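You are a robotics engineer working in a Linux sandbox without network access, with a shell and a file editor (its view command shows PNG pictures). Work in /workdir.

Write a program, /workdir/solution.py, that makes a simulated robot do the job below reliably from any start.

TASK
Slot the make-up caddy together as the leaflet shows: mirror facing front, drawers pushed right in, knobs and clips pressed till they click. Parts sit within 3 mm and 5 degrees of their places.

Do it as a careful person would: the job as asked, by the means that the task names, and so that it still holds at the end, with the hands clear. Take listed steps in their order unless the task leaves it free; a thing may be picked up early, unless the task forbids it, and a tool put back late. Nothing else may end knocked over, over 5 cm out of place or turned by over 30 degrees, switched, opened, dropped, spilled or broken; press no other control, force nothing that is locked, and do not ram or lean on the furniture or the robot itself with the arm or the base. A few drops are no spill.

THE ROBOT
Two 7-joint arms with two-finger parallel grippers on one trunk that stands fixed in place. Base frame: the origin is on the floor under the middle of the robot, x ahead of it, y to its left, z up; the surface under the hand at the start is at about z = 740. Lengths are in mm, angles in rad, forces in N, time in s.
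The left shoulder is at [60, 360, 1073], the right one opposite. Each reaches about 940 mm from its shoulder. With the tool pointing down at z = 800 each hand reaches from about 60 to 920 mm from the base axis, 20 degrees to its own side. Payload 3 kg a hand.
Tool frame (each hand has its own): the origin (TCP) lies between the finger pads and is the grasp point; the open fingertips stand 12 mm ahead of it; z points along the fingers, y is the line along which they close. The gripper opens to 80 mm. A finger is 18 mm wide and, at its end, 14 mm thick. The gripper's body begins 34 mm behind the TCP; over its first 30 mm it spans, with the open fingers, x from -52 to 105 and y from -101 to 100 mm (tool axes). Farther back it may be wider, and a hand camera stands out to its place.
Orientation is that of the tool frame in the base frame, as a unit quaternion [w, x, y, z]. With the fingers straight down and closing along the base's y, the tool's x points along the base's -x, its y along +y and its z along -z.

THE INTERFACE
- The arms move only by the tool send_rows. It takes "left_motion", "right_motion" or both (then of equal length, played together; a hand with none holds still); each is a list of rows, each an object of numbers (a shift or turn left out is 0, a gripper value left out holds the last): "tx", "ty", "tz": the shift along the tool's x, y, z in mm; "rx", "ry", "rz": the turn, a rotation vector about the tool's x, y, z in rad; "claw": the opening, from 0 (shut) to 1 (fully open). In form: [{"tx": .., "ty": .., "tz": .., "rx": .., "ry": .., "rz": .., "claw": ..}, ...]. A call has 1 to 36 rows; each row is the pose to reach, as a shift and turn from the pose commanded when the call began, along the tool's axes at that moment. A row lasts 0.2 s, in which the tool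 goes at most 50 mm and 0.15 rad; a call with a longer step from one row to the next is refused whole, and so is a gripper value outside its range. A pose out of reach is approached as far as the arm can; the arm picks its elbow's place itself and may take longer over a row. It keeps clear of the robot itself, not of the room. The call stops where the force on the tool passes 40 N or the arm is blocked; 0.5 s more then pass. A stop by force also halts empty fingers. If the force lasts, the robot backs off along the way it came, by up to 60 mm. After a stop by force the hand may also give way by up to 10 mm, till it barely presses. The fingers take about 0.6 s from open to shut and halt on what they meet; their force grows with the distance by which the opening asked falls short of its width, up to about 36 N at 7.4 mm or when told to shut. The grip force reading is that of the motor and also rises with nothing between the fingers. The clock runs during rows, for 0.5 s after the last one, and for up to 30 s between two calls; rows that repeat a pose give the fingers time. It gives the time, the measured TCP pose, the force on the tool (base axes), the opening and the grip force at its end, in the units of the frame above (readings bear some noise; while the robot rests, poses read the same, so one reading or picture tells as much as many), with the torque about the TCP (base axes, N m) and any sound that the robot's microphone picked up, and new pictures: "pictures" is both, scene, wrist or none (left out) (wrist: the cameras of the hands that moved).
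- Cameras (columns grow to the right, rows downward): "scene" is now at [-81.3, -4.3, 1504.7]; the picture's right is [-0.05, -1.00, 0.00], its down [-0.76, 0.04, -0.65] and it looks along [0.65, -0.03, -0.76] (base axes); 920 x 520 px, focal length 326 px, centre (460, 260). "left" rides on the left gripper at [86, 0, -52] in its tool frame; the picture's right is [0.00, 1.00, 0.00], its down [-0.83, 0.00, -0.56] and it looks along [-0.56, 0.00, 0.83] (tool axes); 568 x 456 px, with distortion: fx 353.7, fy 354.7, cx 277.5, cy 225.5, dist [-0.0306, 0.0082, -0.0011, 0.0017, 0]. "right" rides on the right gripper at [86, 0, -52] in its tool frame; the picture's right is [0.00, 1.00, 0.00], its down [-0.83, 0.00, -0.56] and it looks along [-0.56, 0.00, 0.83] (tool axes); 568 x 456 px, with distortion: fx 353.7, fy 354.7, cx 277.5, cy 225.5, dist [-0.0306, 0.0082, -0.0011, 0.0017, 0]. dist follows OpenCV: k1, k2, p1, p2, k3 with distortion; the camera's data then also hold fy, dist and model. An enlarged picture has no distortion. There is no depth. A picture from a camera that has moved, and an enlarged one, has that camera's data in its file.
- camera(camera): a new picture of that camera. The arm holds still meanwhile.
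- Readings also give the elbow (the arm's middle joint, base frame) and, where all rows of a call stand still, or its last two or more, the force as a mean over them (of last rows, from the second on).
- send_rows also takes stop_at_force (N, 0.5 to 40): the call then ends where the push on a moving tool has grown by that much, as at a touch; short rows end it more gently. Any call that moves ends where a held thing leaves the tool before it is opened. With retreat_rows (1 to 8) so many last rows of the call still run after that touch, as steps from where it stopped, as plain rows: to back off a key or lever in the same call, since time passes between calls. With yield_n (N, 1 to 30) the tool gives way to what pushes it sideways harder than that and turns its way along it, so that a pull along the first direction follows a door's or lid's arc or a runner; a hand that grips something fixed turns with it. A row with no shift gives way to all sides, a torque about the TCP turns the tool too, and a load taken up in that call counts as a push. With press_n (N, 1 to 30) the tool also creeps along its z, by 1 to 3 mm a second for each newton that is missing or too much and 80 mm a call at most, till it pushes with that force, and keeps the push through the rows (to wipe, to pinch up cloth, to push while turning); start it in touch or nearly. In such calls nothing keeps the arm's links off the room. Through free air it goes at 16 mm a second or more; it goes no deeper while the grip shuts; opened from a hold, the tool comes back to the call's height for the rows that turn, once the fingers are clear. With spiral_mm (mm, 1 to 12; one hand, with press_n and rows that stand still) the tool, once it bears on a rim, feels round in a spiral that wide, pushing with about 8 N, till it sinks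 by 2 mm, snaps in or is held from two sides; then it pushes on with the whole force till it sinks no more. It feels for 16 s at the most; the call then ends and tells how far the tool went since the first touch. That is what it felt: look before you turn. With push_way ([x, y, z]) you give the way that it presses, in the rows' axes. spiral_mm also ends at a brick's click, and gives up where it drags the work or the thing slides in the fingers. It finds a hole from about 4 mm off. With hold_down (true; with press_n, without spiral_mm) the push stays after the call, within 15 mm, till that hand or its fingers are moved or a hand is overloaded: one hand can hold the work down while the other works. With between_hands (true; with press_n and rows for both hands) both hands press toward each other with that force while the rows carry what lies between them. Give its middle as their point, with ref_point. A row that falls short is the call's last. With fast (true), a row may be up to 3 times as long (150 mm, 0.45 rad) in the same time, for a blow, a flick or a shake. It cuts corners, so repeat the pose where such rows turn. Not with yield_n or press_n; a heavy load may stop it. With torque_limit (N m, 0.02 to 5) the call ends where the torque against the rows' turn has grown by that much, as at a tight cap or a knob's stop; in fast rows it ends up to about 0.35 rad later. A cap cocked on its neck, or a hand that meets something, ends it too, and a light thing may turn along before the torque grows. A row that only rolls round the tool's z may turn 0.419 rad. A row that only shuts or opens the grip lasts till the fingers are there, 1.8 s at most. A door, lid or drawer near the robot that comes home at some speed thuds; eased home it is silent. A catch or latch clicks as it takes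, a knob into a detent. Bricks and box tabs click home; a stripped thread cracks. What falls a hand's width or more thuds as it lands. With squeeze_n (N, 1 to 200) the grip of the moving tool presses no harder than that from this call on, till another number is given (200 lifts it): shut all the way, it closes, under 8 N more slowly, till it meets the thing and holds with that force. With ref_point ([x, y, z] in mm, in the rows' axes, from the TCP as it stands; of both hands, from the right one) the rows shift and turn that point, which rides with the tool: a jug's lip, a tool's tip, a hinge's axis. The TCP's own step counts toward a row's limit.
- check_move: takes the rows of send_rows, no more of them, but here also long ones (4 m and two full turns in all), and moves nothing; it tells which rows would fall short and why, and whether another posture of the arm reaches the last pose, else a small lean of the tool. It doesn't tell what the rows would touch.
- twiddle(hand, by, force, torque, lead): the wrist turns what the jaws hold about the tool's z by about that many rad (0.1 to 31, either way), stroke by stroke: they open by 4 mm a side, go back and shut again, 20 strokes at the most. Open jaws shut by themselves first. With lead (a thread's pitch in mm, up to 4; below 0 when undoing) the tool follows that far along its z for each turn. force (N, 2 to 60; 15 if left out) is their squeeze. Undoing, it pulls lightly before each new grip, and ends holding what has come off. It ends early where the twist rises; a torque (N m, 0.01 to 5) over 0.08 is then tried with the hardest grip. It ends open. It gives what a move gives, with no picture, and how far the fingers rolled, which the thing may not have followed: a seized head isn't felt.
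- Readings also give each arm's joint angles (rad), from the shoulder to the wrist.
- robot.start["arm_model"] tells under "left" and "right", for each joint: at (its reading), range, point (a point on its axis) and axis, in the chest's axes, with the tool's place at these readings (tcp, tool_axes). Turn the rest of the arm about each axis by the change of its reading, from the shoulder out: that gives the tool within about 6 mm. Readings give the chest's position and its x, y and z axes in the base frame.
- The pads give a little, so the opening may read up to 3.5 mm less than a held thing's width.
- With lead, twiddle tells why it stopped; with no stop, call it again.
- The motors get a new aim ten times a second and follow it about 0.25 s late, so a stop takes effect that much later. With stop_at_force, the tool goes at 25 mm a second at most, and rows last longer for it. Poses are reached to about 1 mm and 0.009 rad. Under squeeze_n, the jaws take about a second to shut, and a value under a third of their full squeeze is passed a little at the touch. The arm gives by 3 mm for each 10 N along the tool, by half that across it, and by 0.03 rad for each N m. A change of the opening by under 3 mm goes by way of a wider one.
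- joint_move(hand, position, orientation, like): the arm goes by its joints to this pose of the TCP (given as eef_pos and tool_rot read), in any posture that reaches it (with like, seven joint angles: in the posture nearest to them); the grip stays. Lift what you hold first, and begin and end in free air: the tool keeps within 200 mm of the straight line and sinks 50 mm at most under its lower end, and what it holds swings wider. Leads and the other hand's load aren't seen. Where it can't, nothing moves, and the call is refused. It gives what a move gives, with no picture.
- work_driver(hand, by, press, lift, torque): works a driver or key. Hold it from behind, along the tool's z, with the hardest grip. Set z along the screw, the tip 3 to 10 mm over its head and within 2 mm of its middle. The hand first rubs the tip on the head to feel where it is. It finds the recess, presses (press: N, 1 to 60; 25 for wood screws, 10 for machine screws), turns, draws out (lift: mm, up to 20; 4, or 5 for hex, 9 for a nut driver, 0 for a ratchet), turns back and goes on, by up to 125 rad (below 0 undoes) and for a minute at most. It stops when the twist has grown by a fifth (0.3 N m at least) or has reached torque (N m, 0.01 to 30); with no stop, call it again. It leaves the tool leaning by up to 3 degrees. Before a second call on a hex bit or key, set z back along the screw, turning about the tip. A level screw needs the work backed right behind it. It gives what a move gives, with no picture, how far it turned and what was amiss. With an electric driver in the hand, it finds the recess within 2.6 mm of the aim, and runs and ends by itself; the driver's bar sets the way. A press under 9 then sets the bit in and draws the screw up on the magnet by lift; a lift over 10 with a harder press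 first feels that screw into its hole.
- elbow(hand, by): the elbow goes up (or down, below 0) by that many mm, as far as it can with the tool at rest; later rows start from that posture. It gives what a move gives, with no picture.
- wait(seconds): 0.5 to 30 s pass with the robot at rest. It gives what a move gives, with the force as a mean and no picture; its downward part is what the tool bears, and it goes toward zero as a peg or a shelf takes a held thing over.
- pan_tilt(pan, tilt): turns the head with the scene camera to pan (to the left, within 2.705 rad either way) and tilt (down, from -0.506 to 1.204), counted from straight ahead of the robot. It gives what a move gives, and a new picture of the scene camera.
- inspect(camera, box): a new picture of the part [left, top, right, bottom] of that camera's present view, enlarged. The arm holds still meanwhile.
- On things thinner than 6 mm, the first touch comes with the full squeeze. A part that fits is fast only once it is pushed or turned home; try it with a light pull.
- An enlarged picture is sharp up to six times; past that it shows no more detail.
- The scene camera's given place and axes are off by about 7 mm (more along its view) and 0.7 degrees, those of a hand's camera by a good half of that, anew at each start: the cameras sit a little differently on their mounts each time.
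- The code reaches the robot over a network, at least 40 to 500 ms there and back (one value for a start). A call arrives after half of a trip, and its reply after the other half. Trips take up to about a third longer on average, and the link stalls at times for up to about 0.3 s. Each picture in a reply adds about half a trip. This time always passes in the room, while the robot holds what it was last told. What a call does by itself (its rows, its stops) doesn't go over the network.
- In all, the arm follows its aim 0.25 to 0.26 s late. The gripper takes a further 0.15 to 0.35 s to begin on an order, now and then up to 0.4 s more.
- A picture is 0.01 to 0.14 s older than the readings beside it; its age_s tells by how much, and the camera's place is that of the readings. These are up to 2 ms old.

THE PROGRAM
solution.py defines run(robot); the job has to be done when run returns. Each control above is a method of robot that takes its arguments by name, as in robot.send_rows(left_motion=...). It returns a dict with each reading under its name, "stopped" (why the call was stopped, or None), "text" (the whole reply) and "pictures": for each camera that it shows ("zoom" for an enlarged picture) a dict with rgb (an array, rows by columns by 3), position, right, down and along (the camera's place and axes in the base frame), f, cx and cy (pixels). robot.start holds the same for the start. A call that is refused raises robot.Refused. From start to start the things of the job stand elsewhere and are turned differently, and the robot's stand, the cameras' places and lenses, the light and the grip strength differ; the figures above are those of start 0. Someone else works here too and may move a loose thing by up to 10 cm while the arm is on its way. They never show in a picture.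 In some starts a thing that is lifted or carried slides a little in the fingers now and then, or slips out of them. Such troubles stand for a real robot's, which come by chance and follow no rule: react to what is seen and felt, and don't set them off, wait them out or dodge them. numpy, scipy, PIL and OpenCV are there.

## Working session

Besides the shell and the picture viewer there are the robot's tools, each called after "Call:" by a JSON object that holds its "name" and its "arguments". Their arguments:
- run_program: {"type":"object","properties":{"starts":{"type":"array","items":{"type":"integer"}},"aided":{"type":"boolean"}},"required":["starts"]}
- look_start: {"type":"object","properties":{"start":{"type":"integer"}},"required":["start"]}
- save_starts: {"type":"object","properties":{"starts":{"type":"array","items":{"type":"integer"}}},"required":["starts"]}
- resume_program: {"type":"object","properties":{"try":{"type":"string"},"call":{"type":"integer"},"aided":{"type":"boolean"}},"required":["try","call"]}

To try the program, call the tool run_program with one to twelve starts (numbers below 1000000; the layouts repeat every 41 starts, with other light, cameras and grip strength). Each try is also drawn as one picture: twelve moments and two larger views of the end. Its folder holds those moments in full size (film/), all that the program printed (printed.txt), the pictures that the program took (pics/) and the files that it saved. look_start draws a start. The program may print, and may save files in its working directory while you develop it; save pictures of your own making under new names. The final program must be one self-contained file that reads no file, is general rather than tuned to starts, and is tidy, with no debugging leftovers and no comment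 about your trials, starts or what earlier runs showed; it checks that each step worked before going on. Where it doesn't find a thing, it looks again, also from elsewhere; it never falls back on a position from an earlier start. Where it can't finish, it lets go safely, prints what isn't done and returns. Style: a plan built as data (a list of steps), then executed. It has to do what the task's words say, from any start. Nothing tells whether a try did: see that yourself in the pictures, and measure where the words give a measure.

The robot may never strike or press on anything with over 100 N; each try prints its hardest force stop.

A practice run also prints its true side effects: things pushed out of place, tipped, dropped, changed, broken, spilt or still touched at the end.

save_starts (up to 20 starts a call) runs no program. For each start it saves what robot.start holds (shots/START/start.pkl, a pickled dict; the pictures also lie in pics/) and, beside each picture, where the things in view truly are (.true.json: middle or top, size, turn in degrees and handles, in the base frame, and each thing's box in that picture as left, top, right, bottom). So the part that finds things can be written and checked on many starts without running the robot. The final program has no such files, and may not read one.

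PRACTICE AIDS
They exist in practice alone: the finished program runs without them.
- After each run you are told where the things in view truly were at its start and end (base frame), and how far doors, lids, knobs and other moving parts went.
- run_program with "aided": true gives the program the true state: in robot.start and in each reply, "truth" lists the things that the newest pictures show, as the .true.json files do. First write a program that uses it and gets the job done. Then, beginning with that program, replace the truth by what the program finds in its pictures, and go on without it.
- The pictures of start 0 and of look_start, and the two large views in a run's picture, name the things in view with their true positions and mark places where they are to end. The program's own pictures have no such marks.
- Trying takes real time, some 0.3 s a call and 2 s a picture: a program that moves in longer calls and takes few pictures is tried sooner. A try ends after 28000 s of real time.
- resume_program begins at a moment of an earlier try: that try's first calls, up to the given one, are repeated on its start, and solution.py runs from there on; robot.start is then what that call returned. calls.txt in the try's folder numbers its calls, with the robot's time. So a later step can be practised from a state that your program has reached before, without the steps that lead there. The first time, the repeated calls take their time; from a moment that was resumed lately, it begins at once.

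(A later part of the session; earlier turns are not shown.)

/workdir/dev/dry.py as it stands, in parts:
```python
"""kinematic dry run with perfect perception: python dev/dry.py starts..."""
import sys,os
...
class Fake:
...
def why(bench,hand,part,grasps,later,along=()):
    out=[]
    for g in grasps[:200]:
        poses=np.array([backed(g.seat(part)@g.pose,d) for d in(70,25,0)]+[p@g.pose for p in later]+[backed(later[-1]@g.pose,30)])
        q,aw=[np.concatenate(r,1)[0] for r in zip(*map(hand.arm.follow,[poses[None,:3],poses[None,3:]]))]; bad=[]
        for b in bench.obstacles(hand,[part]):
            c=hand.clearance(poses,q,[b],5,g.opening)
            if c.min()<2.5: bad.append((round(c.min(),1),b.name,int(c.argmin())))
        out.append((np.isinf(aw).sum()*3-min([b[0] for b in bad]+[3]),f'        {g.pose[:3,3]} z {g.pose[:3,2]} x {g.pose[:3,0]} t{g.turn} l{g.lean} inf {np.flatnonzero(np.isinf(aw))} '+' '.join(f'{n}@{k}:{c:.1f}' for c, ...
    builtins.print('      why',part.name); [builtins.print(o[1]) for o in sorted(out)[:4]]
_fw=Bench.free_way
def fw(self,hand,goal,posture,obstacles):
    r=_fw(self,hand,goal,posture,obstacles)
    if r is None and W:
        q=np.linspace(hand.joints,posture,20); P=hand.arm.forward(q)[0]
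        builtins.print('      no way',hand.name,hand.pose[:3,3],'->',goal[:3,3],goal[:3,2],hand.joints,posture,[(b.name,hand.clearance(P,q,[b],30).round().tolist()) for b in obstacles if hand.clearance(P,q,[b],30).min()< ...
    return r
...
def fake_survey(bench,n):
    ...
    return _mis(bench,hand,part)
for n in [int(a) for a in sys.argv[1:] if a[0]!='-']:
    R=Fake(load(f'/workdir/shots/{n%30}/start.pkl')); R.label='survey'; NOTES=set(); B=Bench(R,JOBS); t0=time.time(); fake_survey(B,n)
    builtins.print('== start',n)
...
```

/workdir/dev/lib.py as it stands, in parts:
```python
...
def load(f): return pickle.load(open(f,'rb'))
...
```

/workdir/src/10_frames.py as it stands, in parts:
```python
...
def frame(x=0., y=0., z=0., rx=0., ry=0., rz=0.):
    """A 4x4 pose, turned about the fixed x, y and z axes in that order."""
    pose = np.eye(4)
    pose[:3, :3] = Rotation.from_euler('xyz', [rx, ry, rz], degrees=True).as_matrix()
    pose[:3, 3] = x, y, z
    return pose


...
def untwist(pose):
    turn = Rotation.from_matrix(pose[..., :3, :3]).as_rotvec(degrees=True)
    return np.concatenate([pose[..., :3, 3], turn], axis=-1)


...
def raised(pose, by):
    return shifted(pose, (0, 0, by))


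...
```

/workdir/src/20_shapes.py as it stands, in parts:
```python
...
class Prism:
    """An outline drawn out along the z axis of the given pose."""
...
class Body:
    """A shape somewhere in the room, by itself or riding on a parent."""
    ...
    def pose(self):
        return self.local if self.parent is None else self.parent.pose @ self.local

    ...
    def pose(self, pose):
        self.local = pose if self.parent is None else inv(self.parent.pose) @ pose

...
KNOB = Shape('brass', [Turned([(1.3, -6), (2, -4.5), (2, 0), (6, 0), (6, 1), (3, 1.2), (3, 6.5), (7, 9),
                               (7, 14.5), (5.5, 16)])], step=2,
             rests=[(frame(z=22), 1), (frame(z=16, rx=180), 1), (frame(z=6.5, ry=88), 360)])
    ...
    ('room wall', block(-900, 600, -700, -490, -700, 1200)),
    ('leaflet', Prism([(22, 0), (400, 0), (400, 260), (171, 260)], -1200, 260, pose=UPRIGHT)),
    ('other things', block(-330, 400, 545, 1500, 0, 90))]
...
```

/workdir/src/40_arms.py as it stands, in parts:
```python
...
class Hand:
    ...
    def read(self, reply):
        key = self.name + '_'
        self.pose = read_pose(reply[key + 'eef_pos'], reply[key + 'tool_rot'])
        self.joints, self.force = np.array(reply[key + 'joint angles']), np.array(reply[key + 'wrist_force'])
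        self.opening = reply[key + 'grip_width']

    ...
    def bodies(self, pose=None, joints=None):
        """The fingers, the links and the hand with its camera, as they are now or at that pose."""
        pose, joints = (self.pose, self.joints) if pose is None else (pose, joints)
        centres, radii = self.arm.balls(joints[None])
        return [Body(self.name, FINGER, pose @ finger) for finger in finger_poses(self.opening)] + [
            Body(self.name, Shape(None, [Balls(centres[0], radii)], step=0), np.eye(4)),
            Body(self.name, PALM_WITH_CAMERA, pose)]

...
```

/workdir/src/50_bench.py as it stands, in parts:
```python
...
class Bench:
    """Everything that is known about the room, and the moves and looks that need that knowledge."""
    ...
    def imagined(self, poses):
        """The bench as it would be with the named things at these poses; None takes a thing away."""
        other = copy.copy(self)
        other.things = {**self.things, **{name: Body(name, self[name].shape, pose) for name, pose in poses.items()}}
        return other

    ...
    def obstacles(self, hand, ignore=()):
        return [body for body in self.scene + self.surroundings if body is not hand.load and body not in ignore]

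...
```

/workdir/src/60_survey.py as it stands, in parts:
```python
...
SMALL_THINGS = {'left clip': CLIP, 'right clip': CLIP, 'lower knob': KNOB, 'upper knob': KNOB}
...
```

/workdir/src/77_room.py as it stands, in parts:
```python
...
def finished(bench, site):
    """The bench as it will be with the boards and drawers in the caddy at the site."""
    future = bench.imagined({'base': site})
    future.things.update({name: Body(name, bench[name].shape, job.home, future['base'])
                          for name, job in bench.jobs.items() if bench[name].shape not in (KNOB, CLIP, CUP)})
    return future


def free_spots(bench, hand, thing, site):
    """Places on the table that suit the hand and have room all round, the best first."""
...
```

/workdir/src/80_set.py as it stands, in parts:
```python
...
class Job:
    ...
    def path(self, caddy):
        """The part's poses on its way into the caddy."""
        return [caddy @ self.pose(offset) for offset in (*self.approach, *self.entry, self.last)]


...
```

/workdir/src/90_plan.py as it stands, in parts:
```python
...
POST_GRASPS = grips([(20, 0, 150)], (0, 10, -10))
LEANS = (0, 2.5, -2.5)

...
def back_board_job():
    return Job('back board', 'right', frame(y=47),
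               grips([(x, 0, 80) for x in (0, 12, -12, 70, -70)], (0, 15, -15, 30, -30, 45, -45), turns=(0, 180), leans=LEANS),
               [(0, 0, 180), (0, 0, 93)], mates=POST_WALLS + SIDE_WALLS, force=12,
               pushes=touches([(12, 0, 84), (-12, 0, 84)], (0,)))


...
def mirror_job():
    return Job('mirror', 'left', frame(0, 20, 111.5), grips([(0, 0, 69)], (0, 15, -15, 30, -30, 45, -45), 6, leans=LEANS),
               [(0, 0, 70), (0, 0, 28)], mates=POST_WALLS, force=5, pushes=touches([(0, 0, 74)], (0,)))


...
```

```bash
cd /workdir; python - <<'E'
s=open('dev/dry.py').read()
s=s.replace("def fw(self,hand,goal,posture,obstacles):\n    r=_fw(self,hand,goal,posture,obstacles)\n    if r is None and W:","def fw(self,hand,goal,posture):\n    r=_fw(self,hand,goal,posture); obstacles=self.obstacles(hand)+hand.other.bodies()\n    if r is None and '-n' in sys.argv:")
open('dev/dry.py','w').write(s)
E
cat > dev/sub.py <<'E'
def sub(f,a,b,n=1):
    s=open(f).read(); assert s.count(a)>=1,(f,a); s=s.replace(a,b) if n==0 else s.replace(a,b,n); open(f,'w').write(s)
E
(python dev/dry.py 0 2 4 > /tmp/d0.txt 2>&1 &  python dev/dry.py 1 3 5 > /tmp/d1.txt 2>&1; wait); cut -c1-230 /tmp/d0.txt /tmp/d1.txt
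```

```text
== start 0
     aside clear the site : right clip [668.83  -8.86 746.35] -> [ 340.   -400.    746.35] True 2s
     aside clear the site : lower knob [747.5 -50.  767. ] -> [747.5 -50.  767. ] False 10s
     aside clear round the caddy : lower knob [747.5 -50.  767. ] -> [747.5 -50.  767. ] False 10s
   TROUBLE back board : there is no room to grip the back board
     left right divider -5.6 0.1s [ 1.5  0.  64. ] z [-0.34  0.   -0.94] x [ 0.94 -0.   -0.34] turn 0 lean 0
     aside left divider : cup [702. 384. 790.] -> [400. 320. 790.] True 1s
   TROUBLE mirror : there is no room to grip the mirror
   site [485. -65.   0.] calls 461 117s
== start 2
     aside clear the site : left clip [ 625.7  -192.47  746.35] -> [ 340.   -400.    746.35] True 1s
     aside clear the site : lower knob [ 675.18 -110.7   751.  ] -> [ 675.18 -110.7   751.  ] False 10s
     aside clear round the caddy : lower knob [ 675.18 -110.7   751.  ] -> [ 675.18 -110.7   751.  ] False 10s
   TROUBLE back board : there is no room to grip the back board
     left right divider -5.6 0.1s [ 1.5  0.  64. ] z [-0.34  0.   -0.94] x [ 0.94 -0.   -0.34] turn 0 lean 0
   TROUBLE upper drawer : there is no free way for the right hand
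     aside upper knob : upper knob [ 675.18 -110.7   751.  ] -> [ 675.18 -110.7   751.  ] False 12s
   TROUBLE upper knob : there is no room to grip the upper knob
   TROUBLE mirror : there is no room to grip the mirror
   site [485. -65.   0.] calls 394 119s
== start 4
     aside clear the site : right clip [660.99 -55.31 746.35] -> [660.99 -55.31 746.35] False 4s
     aside clear the site : lower knob [651.78 -90.92 746.67] -> [651.78 -90.92 746.67] False 10s
   TROUBLE clear round the caddy : there is no free way for the left hand
   TROUBLE right side wall : there is no free way for the left hand
   TROUBLE left side wall : there is no free way for the left hand
   TROUBLE back board : there is no room to grip the back board
   ! right pocket front : left hand touches right clip -58.7
   TROUBLE right pocket front : there is no room to push on the right pocket front
   ! left pocket front : left hand touches right clip -58.7
   TROUBLE left pocket front : there is no room to push on the left pocket front
     left right divider -5.6 0.1s [ 1.5  0.  64. ] z [-0.34  0.   -0.94] x [ 0.94 -0.   -0.34] turn 0 lean 0
   ! right divider : left hand touches right clip -3.5
   ! left divider : left hand touches right clip -4.0
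   ! shelf : left hand touches right clip -4.2
   ! window board : left hand touches right clip -2.8
   TROUBLE lower drawer : there is no free way for the right hand
   ! lower knob : left hand touches right clip -3.4
     aside upper knob : upper knob [651.78 -90.92 746.67] -> [651.78 -90.92 746.67] False 11s
   TROUBLE upper knob : there is no room to grip the upper knob
   TROUBLE mirror : there is no room to grip the mirror
   TROUBLE right clip : there is no free way for the right hand
   site [485. -95.  -0.] calls 310 112s
== start 1
     aside clear the site : left clip [706.98  59.64 746.35] -> [706.98  59.64 746.35] False 5s
     right right clip -5.2 0.4s [ 0.   0.  15.5] z [ 0.26  0.   -0.97] x [ 0.97 -0.    0.26] turn 0 lean 0
   ! clear the site : right rows infeasible at [ 340.   -418.12  823.11] jump [0.07 0.07 0.05 0.03 0.13 0.04 0.1 ]
     aside clear the site : right clip [ 746.46 -108.15  746.35] -> [ 340.   -400.    746.35] True 4s
     aside clear the site : lower knob [641.59  -2.6  746.67] -> [641.59  -2.6  746.67] False 9s
     aside clear round the caddy : left clip [706.98  59.64 746.35] -> [706.98  59.64 746.35] False 4s
     aside clear round the caddy : lower knob [641.59  -2.6  746.67] -> [641.59  -2.6  746.67] False 10s
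   TROUBLE back board : there is no room to grip the back board
     left right divider -5.6 0.1s [ 1.5  0.  64. ] z [-0.34  0.   -0.94] x [ 0.94 -0.   -0.34] turn 0 lean 0
     aside upper knob : upper knob [641.59  -2.6  746.67] -> [641.59  -2.6  746.67] False 17s
   TROUBLE upper knob : there is no room to grip the upper knob
   TROUBLE mirror : there is no room to grip the mirror
     aside left clip : left clip [706.98  59.64 746.35] -> [706.98  59.64 746.35] False 4s
   TROUBLE left clip : there is no room to grip the left clip
   site [475. -65.   0.] calls 389 125s
== start 3
   TROUBLE back board : there is no room to grip the back board
     left right divider -5.6 0.1s [ 1.5  0.  64. ] z [-0.34  0.   -0.94] x [ 0.94 -0.   -0.34] turn 0 lean 0
   TROUBLE mirror : there is no room to grip the mirror
   site [485. -95.   0.] calls 429 96s
== start 5
     aside clear the site : left clip [693.63 -34.54 746.35] -> [693.63 -34.54 746.35] False 4s
     aside clear the site : lower knob [647.37  17.   751.  ] -> [647.37  17.   751.  ] False 11s
     aside clear round the caddy : left clip [693.63 -34.54 746.35] -> [693.63 -34.54 746.35] False 4s
     aside clear round the caddy : lower knob [647.37  17.   751.  ] -> [647.37  17.   751.  ] False 11s
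   TROUBLE back board : there is no room to grip the back board
     left right divider -5.6 0.1s [ 1.5  0.  64. ] z [-0.34  0.   -0.94] x [ 0.94 -0.   -0.34] turn 0 lean 0
     aside left divider : cup [774. 262. 790.] -> [400. 300. 790.] True 1s
     aside upper knob : upper knob [647.37  17.   751.  ] -> [647.37  17.   751.  ] False 9s
   TROUBLE upper knob : there is no room to grip the upper knob
   TROUBLE mirror : there is no room to grip the mirror
     aside left clip : left clip [693.63 -34.54 746.35] -> [693.63 -34.54 746.35] False 5s
   TROUBLE left clip : there is no room to grip the left clip
   site [485. -65.  -0.] calls 395 125s
```

```bash
cd /workdir; python - <<'E'
exec(open('dev/sub.py').read())
sub('dev/dry.py',"for n in [int(a) for a in sys.argv[1:] if a[0]!='-']:","def begin(n):\n    global R,B,NOTES\n    R=Fake(load(f'/workdir/shots/{n%30}/start.pkl')); R.label='survey'; NOTES=set(); B=Bench(R,JOBS); fake_survey(B,n)\nfor n in [int(a) for a in sys.argv[1:] if a[0]!='-']:")
sub('dev/dry.py',"    R=Fake(load(f'/workdir/shots/{n%30}/start.pkl')); R.label='survey'; NOTES=set(); B=Bench(R,JOBS); t0=time.time(); fake_survey(B,n)","    t0=time.time(); begin(n)")
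sub('dev/dry.py',"for g in grasps[:200]:","for g in grasps:")
sub('dev/dry.py',"sorted(out)[:4]]","sorted(out)[:6]]")
E
cat > dev/t11.py <<'E'
exec(open('/workdir/dev/dry.py').read())
begin(0); site=frame(485,-65,752)
def upto(name):
    f=B.imagined({'base':site})
    for j in JOBS:
        if j.part==name: break
        f.things[j.part]=Body(j.part,B[j.part].shape,j.home,f['base'])
    return f
for nm in('back board','mirror'):
    j=B.jobs[nm]; f=upto(nm); why(f,getattr(B,j.hand),f[nm],j.grasps,j.path(site))
g,rest=HANDLING[KNOB]
for spot in free_spots(B,B.right,B['lower knob'],site):
    goal=spot@rest; print=builtins.print; print(spot[:3,3]); why(B,B.right,B['lower knob'],g,[raised(goal,40),goal]); break
E
python dev/t11.py
```

```text
      why back board
        [-12.   0.  80.] z [ 0.  0. -1.] x [-1.  0. -0.] t0 l2.5 inf [] leaflet@2:0.5
        [-12.   0.  80.] z [ 0.  0. -1.] x [-1.  0. -0.] t180 l2.5 inf [] leaflet@2:0.5
        [12.  0. 80.] z [-0.  0. -1.] x [ 1. -0. -0.] t0 l2.5 inf [] leaflet@2:0.5
        [12.  0. 80.] z [-0.  0. -1.] x [ 1. -0. -0.] t180 l2.5 inf [] leaflet@2:0.5
        [ 0.  0. 80.] z [ 0.  0. -1.] x [-1.  0. -0.] t0 l2.5 inf [] right post wall@5:0.0 leaflet@2:0.5
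        [ 0.  0. 80.] z [ 0.  0. -1.] x [-1.  0. -0.] t180 l2.5 inf [] right post wall@5:0.0 leaflet@2:0.5
      why mirror
        [ 0.  0. 69.] z [ 0.  0. -1.] x [-1.  0. -0.] t0 l2.5 inf [] leaflet@2:-2.6
        [ 0.  0. 69.] z [-0.  0. -1.] x [ 1. -0. -0.] t0 l2.5 inf [] leaflet@2:-2.6
        [ 0.  0. 69.] z [ 0.26  0.   -0.97] x [ 0.97 -0.    0.26] t0 l2.5 inf [] leaflet@2:-6.1
        [ 0.  0. 69.] z [ 0.26  0.   -0.97] x [-0.97  0.   -0.26] t0 l2.5 inf [] leaflet@2:-6.1
        [ 0.  0. 69.] z [-0.26  0.   -0.97] x [ 0.97 -0.   -0.26] t0 l2.5 inf [] leaflet@2:-6.1
        [ 0.  0. 69.] z [-0.26  0.   -0.97] x [-0.97  0.    0.26] t0 l2.5 inf [] leaflet@2:-6.1
[ 340. -400.  740.]
      why lower knob
        [ 0.    8.97 12.53] z [-0.   -1.   -0.09] x [-0.   -0.09  1.  ] t90 l0 inf [] base@2:-18.6 table@2:-13.6 right clip@2:-2.8 left clip@2:1.6
        [ 0.    8.97 12.53] z [-0.   -1.   -0.09] x [ 0.    0.09 -1.  ] t90 l0 inf [] table@0:-29.8 base@2:-18.6 right clip@2:-2.8 left clip@2:1.6
        [0.   2.47 1.93] z [-0.   -0.71  0.71] x [-0.   -0.71 -0.71] t105 l0 inf [0 1 2] table@0:-30.0 right post wall@0:-11.9 back rack@2:-11.0 right clip@2:-2.8
        [0.   2.47 1.93] z [-0.   -0.71  0.71] x [-0.   -0.71 -0.71] t120 l0 inf [0 1 2] table@0:-30.0 back rack@2:-11.0 right clip@2:-4.3
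        [0.   2.47 1.93] z [-0.   -0.71  0.71] x [-0.   -0.71 -0.71] t225 l0 inf [0 1 2] table@0:-30.0 back board@2:-27.5 leaflet@0:-27.5 back rack@2:-12.7
        [0.   2.47 1.93] z [-0.   -0.71  0.71] x [-0.   -0.71 -0.71] t240 l0 inf [0 1 2] table@0:-30.0 back board@2:-27.3 leaflet@0:-26.7 back rack@2:-12.6
```

```bash
cd /workdir; python - <<'E'
exec(open('dev/sub.py').read())
sub('dev/dry.py',"np.isinf(aw).sum()*3-min(","np.isinf(aw).any()*100-min(")
sub('dev/dry.py',"inf {np.flatnonzero(np.isinf(aw))} '","aw {aw.max():.1f}@{aw.argmax()} '")
sub('src/20_shapes.py',"Prism([(22, 0), (400, 0), (400, 260), (171, 260)]","Prism([(24, 0), (400, 0), (400, 260), (173, 260)]")
sub('src/90_plan.py',"LEANS = (0, 2.5, -2.5)","LEANS = (0, 3, -3)")
sub('src/90_plan.py',"[(x, 0, 80) for x","[(x, 0, 82) for x")
sub('src/90_plan.py',"[(0, 0, 69)]","[(0, 0, 73)]")
E
cat > dev/t11.py <<'E'
exec(open('/workdir/dev/dry.py').read())
print=builtins.print
site=frame(485,-65,752)
for n,nm in((0,'lower knob'),(2,'lower knob'),(1,'lower knob'),(5,'left clip'),(1,'left clip')):
    begin(n); print('=====',n,nm,untwist(B[nm].pose),[(k,B[k].middle) for k in SMALL_THINGS])
    f=finished(B,site); j=B.jobs[nm]; why(f,B.right,f[nm],j.grasps,j.path(site))
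    g,rest=HANDLING[B[nm].shape]
    for spot in free_spots(B,B.right,B[nm],site):
        goal=spot@rest; print(spot[:3,3]); why(B,B.right,B[nm],g,[raised(goal,40),goal]); break
E
python dev/t11.py | cut -c1-200
```

```text
===== 0 lower knob [747.5 -50.  762.    0.    0.    0. ] [('left clip', array([ 672.62, -151.37,  746.35])), ('right clip', array([668.83,  -8.86, 746.35])), ('lower knob', array([747.5, -50. , 767. ]
      why lower knob
        [ 0.    5.73 15.77] z [-0.   -0.82 -0.57] x [-0.   -0.57  0.82] t150 l0 aw 1.0@2 window board@5:-0.6 upper drawer@5:2.0 upper knob@2:2.0
        [ 0.    4.02 17.48] z [-0.   -0.57 -0.82] x [ 0.    0.82 -0.57] t150 l0 aw 0.8@5 left clip@2:-1.2 mirror@2:-0.8 right post wall@2:0.7
        [ 0.    5.73 15.77] z [-0.   -0.82 -0.57] x [-0.   -0.57  0.82] t165 l0 aw 0.7@5 back rack@2:-2.7 window board@5:-0.6 upper drawer@5:2.0 upper knob@2:2.0
        [ 0.    5.73 15.77] z [-0.   -0.82 -0.57] x [-0.   -0.57  0.82] t180 l0 aw 0.7@5 leaflet@2:-5.5 back rack@2:-2.7 window board@5:-0.6 upper knob@2:1.4
        [ 0.    4.02 17.48] z [-0.   -0.57 -0.82] x [ 0.    0.82 -0.57] t165 l0 aw 0.8@5 back rack@2:-6.7
        [ 0.    4.95 16.7 ] z [-0.   -0.71 -0.71] x [ 0.    0.71 -0.71] t150 l0 aw 0.8@5 table@2:-9.4 left clip@2:-3.2
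[ 340. -400.  740.]
      why lower knob
        [ 0.    8.97 12.53] z [-0.   -1.   -0.09] x [-0.   -0.09  1.  ] t90 l0 aw 3.0@3 base@2:-18.6 table@2:-13.6 right clip@2:-2.8 left clip@2:1.6
        [ 0.    8.97 12.53] z [-0.   -1.   -0.09] x [ 0.    0.09 -1.  ] t90 l0 aw 3.0@3 table@0:-29.8 base@2:-18.6 right clip@2:-2.8 left clip@2:1.6
        [ 0.    8.22 15.41] z [-0.   -0.91 -0.41] x [ 0.    0.41 -0.91] t90 l0 aw 4.6@2 room wall@5:-57.9 table@1:-30.0 base@0:-5.7
        [ 0.    8.22 15.41] z [-0.   -0.91 -0.41] x [-0.   -0.41  0.91] t90 l0 aw 1.7@1 room wall@5:-57.9 table@4:-12.5
        [ 0.    5.73 15.77] z [-0.   -0.82 -0.57] x [ 0.    0.57 -0.82] t135 l0 aw 3.4@0 room wall@5:-97.2 table@2:-29.0 lower drawer@2:-22.8 left clip@1:-4.5
        [ 0.    5.73 15.77] z [-0.   -0.82 -0.57] x [ 0.    0.57 -0.82] t150 l0 aw 1.0@3 room wall@5:-97.2 table@2:-29.0 left clip@2:-4.5 back board@1:-2.5
===== 2 lower knob [ 675.18 -110.7   756.    160.37   81.75    0.  ] [('left clip', array([ 625.7 , -192.47,  746.35])), ('right clip', array([ 616.49, -267.9 ,  746.35])), ('lower knob', array([ 675.
      why lower knob
        [ 0.    8.97 12.53] z [-0.   -1.   -0.09] x [ 0.    0.09 -1.  ] t90 l0 aw 1.7@5 table@0:-80.0 right clip@2:-15.1 base@1:-6.0 left clip@0:-4.4
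        [ 0.    8.97 12.53] z [-0.   -1.   -0.09] x [-0.   -0.09  1.  ] t90 l0 aw 1.6@2 table@0:-80.0 right clip@2:-15.1 base@1:-6.0 left clip@0:-4.4
        [ 0.    8.22 15.41] z [-0.   -0.91 -0.41] x [ 0.    0.41 -0.91] t90 l0 aw 1.7@2 table@0:-90.2 base@2:-5.9 left clip@2:-4.3 right clip@2:0.3
        [ 0.    8.22 15.41] z [-0.   -0.91 -0.41] x [-0.   -0.41  0.91] t90 l0 aw 1.7@2 table@0:-90.2 base@2:-5.9 left clip@2:-4.5 window board@5:-2.3
        [ 0.    4.02 17.48] z [-0.   -0.57 -0.82] x [ 0.    0.82 -0.57] t0 l0 aw inf@0 table@1:-30.0 back rack@1:-24.8 leaflet@0:-11.6 right clip@1:-3.3
        [ 0.    4.02 17.48] z [-0.   -0.57 -0.82] x [ 0.    0.82 -0.57] t315 l0 aw inf@0 table@1:-30.0 right side wall@2:-13.2 left clip@2:-12.3 back rack@2:-11.0
[ 340. -400.  740.]
      why lower knob
        [0.   2.47 1.93] z [-0.   -0.71  0.71] x [-0.   -0.71 -0.71] t15 l0 aw 2.1@3 table@4:-9.1 back rack@2:-5.6 back board@0:-2.5 upper knob@2:0.8
        [0.   2.47 1.93] z [-0.   -0.71  0.71] x [-0.   -0.71 -0.71] t150 l0 aw 2.1@3 table@4:-9.1 base@2:-5.0
        [0.   2.47 1.93] z [-0.   -0.71  0.71] x [-0.   -0.71 -0.71] t165 l0 aw 2.1@3 table@4:-9.1 base@2:-5.0
        [0.   2.47 1.93] z [-0.   -0.71  0.71] x [-0.   -0.71 -0.71] t180 l0 aw 2.1@3 table@4:-9.1 base@2:-5.0
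        [0.   2.47 1.93] z [-0.   -0.71  0.71] x [-0.   -0.71 -0.71] t30 l0 aw 2.1@3 table@4:-9.1 back board@2:-2.5 upper knob@2:0.2 back rack@2:1.3
        [0.   2.47 1.93] z [-0.   -0.71  0.71] x [-0.   -0.71 -0.71] t45 l0 aw 2.1@3 table@4:-9.1 upper knob@2:-3.5 back board@0:-2.0 back rack@2:1.3
===== 1 lower knob [ 646.44   -1.41  746.5   117.77   14.18 -121.96] [('left clip', array([706.98,  59.64, 746.35])), ('right clip', array([ 746.46, -108.15,  746.35])), ('lower knob', array([641.59, 
      why lower knob
        [ 0.    5.73 15.77] z [-0.   -0.82 -0.57] x [ 0.    0.57 -0.82] t15 l0 aw 1.8@2 table@0:-30.0 window board@2:-29.4 upper drawer@2:-22.1 right side wall@2:-8.0
        [ 0.    5.73 15.77] z [-0.   -0.82 -0.57] x [ 0.    0.57 -0.82] t30 l0 aw 1.7@2 table@0:-30.0 window board@2:-18.3 right post wall@2:-13.8 upper drawer@2:-10.2
        [ 0.    5.73 15.77] z [-0.   -0.82 -0.57] x [-0.   -0.57  0.82] t15 l0 aw 1.4@2 table@0:-30.0 window board@2:-29.4 upper drawer@2:-22.1 right side wall@2:-8.0
        [ 0.    5.73 15.77] z [-0.   -0.82 -0.57] x [-0.   -0.57  0.82] t30 l0 aw 1.4@2 table@0:-30.0 window board@2:-18.3 right post wall@2:-13.8 upper drawer@2:-10.2
        [ 0.    5.73 15.77] z [-0.   -0.82 -0.57] x [ 0.    0.57 -0.82] t45 l0 aw 1.6@2 window board@2:-35.0 mirror@2:-31.1 table@2:-29.8 right post wall@2:-24.6
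        [ 0.    5.73 15.77] z [-0.   -0.82 -0.57] x [-0.   -0.57  0.82] t45 l0 aw 1.5@2 window board@2:-35.0 mirror@2:-31.1 table@2:-29.8 right post wall@2:-24.6
[ 340. -400.  740.]
      why lower knob
        [ 0.    8.97 12.53] z [-0.   -1.   -0.09] x [ 0.    0.09 -1.  ] t90 l0 aw 3.0@3 
        [ 0.    8.97 12.53] z [-0.   -1.   -0.09] x [-0.   -0.09  1.  ] t90 l0 aw 3.0@3 
        [ 0.    8.22 15.41] z [-0.   -0.91 -0.41] x [ 0.    0.41 -0.91] t90 l0 aw 1.4@3 room wall@5:-57.9 table@2:1.9
        [ 0.    8.22 15.41] z [-0.   -0.91 -0.41] x [-0.   -0.41  0.91] t90 l0 aw 1.4@3 room wall@5:-57.9 table@4:-12.5
        [ 0.    5.73 15.77] z [-0.   -0.82 -0.57] x [ 0.    0.57 -0.82] t0 l0 aw 1.9@2 room wall@5:-97.2 base@2:-57.5 lower drawer@1:-51.2 table@2:-45.5
        [ 0.    5.73 15.77] z [-0.   -0.82 -0.57] x [ 0.    0.57 -0.82] t105 l0 aw 1.0@3 room wall@5:-97.2 table@2:-7.4 wall rack@2:0.0
===== 5 left clip [ 693.63  -34.54  740.     -0.     -0.   -174.48] [('left clip', array([693.63, -34.54, 746.35])), ('right clip', array([ 628.73, -268.28,  746.35])), ('lower knob', array([647.37,  
      why left clip
        [ 0.   0.  15.5] z [ 0.    0.5  -0.87] x [-0.   -0.87 -0.5 ] t180 l0 aw 0.4@2 right divider@1:-2.4 right side wall@1:-2.4 table@2:-2.0 back rack@2:-0.7
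        [ 0.   0.  15.5] z [ 0.    0.5  -0.87] x [0.   0.87 0.5 ] t180 l0 aw 0.4@2 right divider@1:-2.4 right side wall@1:-2.4 back rack@2:-0.7 mirror@5:0.3
        [ 0.   0.  15.5] z [-0.   -0.5  -0.87] x [ 0.    0.87 -0.5 ] t0 l0 aw 1.1@5 right divider@1:-2.4 right side wall@1:-2.4 table@2:-2.0 back rack@2:-0.7
        [ 0.   0.  15.5] z [-0.   -0.5  -0.87] x [-0.   -0.87  0.5 ] t0 l0 aw 0.8@6 right divider@1:-2.4 right side wall@1:-2.4 back rack@2:-0.7 table@2:2.1
        [ 0.   0.  15.5] z [ 0.    0.26 -0.97] x [-0.   -0.97 -0.26] t180 l0 aw 0.4@5 mirror@2:-8.4 right side wall@2:-2.4 right divider@2:-2.3 right post wall@2:0.5
        [ 0.   0.  15.5] z [ 0.    0.26 -0.97] x [0.   0.97 0.26] t180 l0 aw 0.7@2 mirror@2:-8.4 right side wall@2:-2.4 right divider@2:-2.3 right post wall@2:0.5
[ 320. -420.  740.]
      why left clip
        [ 0.   0.  15.5] z [ 0.    0.5  -0.87] x [-0.   -0.87 -0.5 ] t180 l0 aw 1.1@3 back board@1:-2.3 lower drawer@4:-2.0 table@2:-2.0 back rack@2:-0.7
        [ 0.   0.  15.5] z [ 0.    0.5  -0.87] x [0.   0.87 0.5 ] t180 l0 aw 1.1@3 back board@1:-2.3 back rack@2:-0.7 table@2:2.1
        [ 0.   0.  15.5] z [ 0.    0.5  -0.87] x [0.   0.87 0.5 ] t0 l0 aw 1.1@3 right post wall@2:-33.4 left post wall@2:-6.3 back board@2:-2.5 back rack@2:1.9
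        [ 0.   0.  15.5] z [ 0.    0.5  -0.87] x [-0.   -0.87 -0.5 ] t0 l0 aw 6.0@0 right post wall@2:-39.3 left post wall@2:-34.2 pocket rack@2:-10.5 back board@2:-2.5
        [ 0.   0.  15.5] z [-0.26  0.   -0.97] x [ 0.97 -0.   -0.26] t0 l0 aw inf@3 right post wall@2:-0.3 right pocket front@2:2.4 table@2:2.4
        [ 0.   0.  15.5] z [-0.  0. -1.] x [ 1. -0. -0.] t0 l0 aw inf@3 right pocket front@2:-1.1
===== 1 left clip [706.98  59.64 740.     0.     0.    51.9 ] [('left clip', array([706.98,  59.64, 746.35])), ('right clip', array([ 746.46, -108.15,  746.35])), ('lower knob', array([641.59,  -2.6 ,
      why left clip
        [ 0.   0.  15.5] z [ 0.    0.26 -0.97] x [-0.   -0.97 -0.26] t0 l0 aw 0.8@0 mirror@2:-25.7 right post wall@2:-9.5 table@2:2.4
        [ 0.   0.  15.5] z [ 0.    0.26 -0.97] x [0.   0.97 0.26] t0 l0 aw 0.8@0 mirror@2:-25.7 right post wall@2:-9.5 table@2:2.4
        [ 0.   0.  15.5] z [-0.   -0.26 -0.97] x [ 0.    0.97 -0.26] t180 l0 aw 0.8@0 mirror@2:-25.7 right post wall@2:-9.5 table@2:2.4
        [ 0.   0.  15.5] z [-0.   -0.26 -0.97] x [-0.   -0.97  0.26] t180 l0 aw 0.8@0 mirror@2:-25.7 right post wall@2:-9.5 table@2:2.4
        [ 0.   0.  15.5] z [ 0.  0. -1.] x [-0. -1. -0.] t0 l0 aw 0.5@2 mirror@2:-41.3 right post wall@2:-24.8
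        [ 0.   0.  15.5] z [ 0.  0. -1.] x [-0. -1. -0.] t180 l0 aw 0.5@2 mirror@2:-41.3 right post wall@2:-24.8
[ 340. -400.  740.]
      why left clip
        [ 0.   0.  15.5] z [ 0.    0.26 -0.97] x [-0.   -0.97 -0.26] t0 l0 aw 2.3@3 right divider@2:-2.4 right pocket front@2:-2.1 table@2:2.4
        [ 0.   0.  15.5] z [ 0.    0.26 -0.97] x [0.   0.97 0.26] t0 l0 aw 2.3@3 right divider@2:-2.4 right post wall@2:-2.4 right pocket front@2:-2.1 table@2:2.4
        [ 0.   0.  15.5] z [ 0.26  0.   -0.97] x [ 0.97 -0.    0.26] t0 l0 aw 6.0@0 right post wall@1:-2.4 table@2:2.4
        [ 0.   0.  15.5] z [ 0.26  0.   -0.97] x [-0.97  0.   -0.26] t0 l0 aw 3.2@3 right post wall@1:-2.4 table@2:2.4
        [ 0.   0.  15.5] z [ 0.    0.26 -0.97] x [-0.   -0.97 -0.26] t180 l0 aw 2.3@3 right post wall@2:-28.3 left post wall@1:-2.4 right pocket front@2:-2.2 table@2:2.4
        [ 0.   0.  15.5] z [ 0.    0.26 -0.97] x [0.   0.97 0.26] t180 l0 aw 2.3@3 right post wall@2:-28.3 right pocket front@2:-2.2 table@2:2.4
```

```bash
cd /workdir; cat > dev/t11.py <<'E'
exec(open('/workdir/dev/dry.py').read().replace('sorted(out)[:6]','out'))
print=builtins.print
site=frame(485,-65,752)
for n,nm in((0,'lower knob'),):
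    begin(n); print('=====',n,nm,untwist(B[nm].pose),[(k,B[k].middle) for k in SMALL_THINGS])
    f=finished(B,site); j=B.jobs[nm]; why(f,B.right,f[nm],[g for g in j.grasps if .7<g.pose[2,0]<.72 and 60<=g.turn<=210],j.path(site))
E
python dev/t11.py | cut -c1-200
```

```text
===== 0 lower knob [747.5 -50.  762.    0.    0.    0. ] [('left clip', array([ 672.62, -151.37,  746.35])), ('right clip', array([668.83,  -8.86, 746.35])), ('lower knob', array([747.5, -50. , 767. ]
      why lower knob
        [ 0.    4.95 16.7 ] z [-0.   -0.71 -0.71] x [-0.   -0.71  0.71] t60 l0 aw 0.8@5 mirror@1:-50.4 right post wall@2:-49.7 table@3:-12.6 window board@2:0.6
        [ 0.    4.95 16.7 ] z [-0.   -0.71 -0.71] x [-0.   -0.71  0.71] t75 l0 aw 0.8@5 mirror@2:-18.7 table@3:-12.6 right post wall@2:-9.5
        [ 0.    4.95 16.7 ] z [-0.   -0.71 -0.71] x [-0.   -0.71  0.71] t90 l0 aw 1.8@0 mirror@0:-64.5 window board@2:-61.0 right post wall@2:-51.4 upper drawer@2:-48.5
        [ 0.    4.95 16.7 ] z [-0.   -0.71 -0.71] x [-0.   -0.71  0.71] t105 l0 aw 1.8@0 mirror@1:-60.9 right post wall@2:-55.2 window board@2:-44.6 upper drawer@2:-34.4
        [ 0.    4.95 16.7 ] z [-0.   -0.71 -0.71] x [-0.   -0.71  0.71] t120 l0 aw 2.0@0 right post wall@2:-47.3 window board@2:-45.7 upper drawer@2:-36.7 table@3:-12.6
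        [ 0.    4.95 16.7 ] z [-0.   -0.71 -0.71] x [-0.   -0.71  0.71] t135 l0 aw 2.5@2 window board@2:-24.7 right post wall@2:-23.0 upper drawer@2:-13.6 table@3:-12.6
        [ 0.    4.95 16.7 ] z [-0.   -0.71 -0.71] x [-0.   -0.71  0.71] t150 l0 aw 0.8@5 table@3:-12.6
        [ 0.    4.95 16.7 ] z [-0.   -0.71 -0.71] x [-0.   -0.71  0.71] t165 l0 aw 0.8@5 table@3:-12.6
        [ 0.    4.95 16.7 ] z [-0.   -0.71 -0.71] x [-0.   -0.71  0.71] t180 l0 aw 0.8@5 table@3:-12.6 leaflet@2:-1.3
        [ 0.    4.95 16.7 ] z [-0.   -0.71 -0.71] x [-0.   -0.71  0.71] t195 l0 aw 0.8@5 table@3:-12.6 leaflet@2:-9.5
        [ 0.    4.95 16.7 ] z [-0.   -0.71 -0.71] x [-0.   -0.71  0.71] t210 l0 aw inf@0 table@3:-12.6 leaflet@2:-12.5
```

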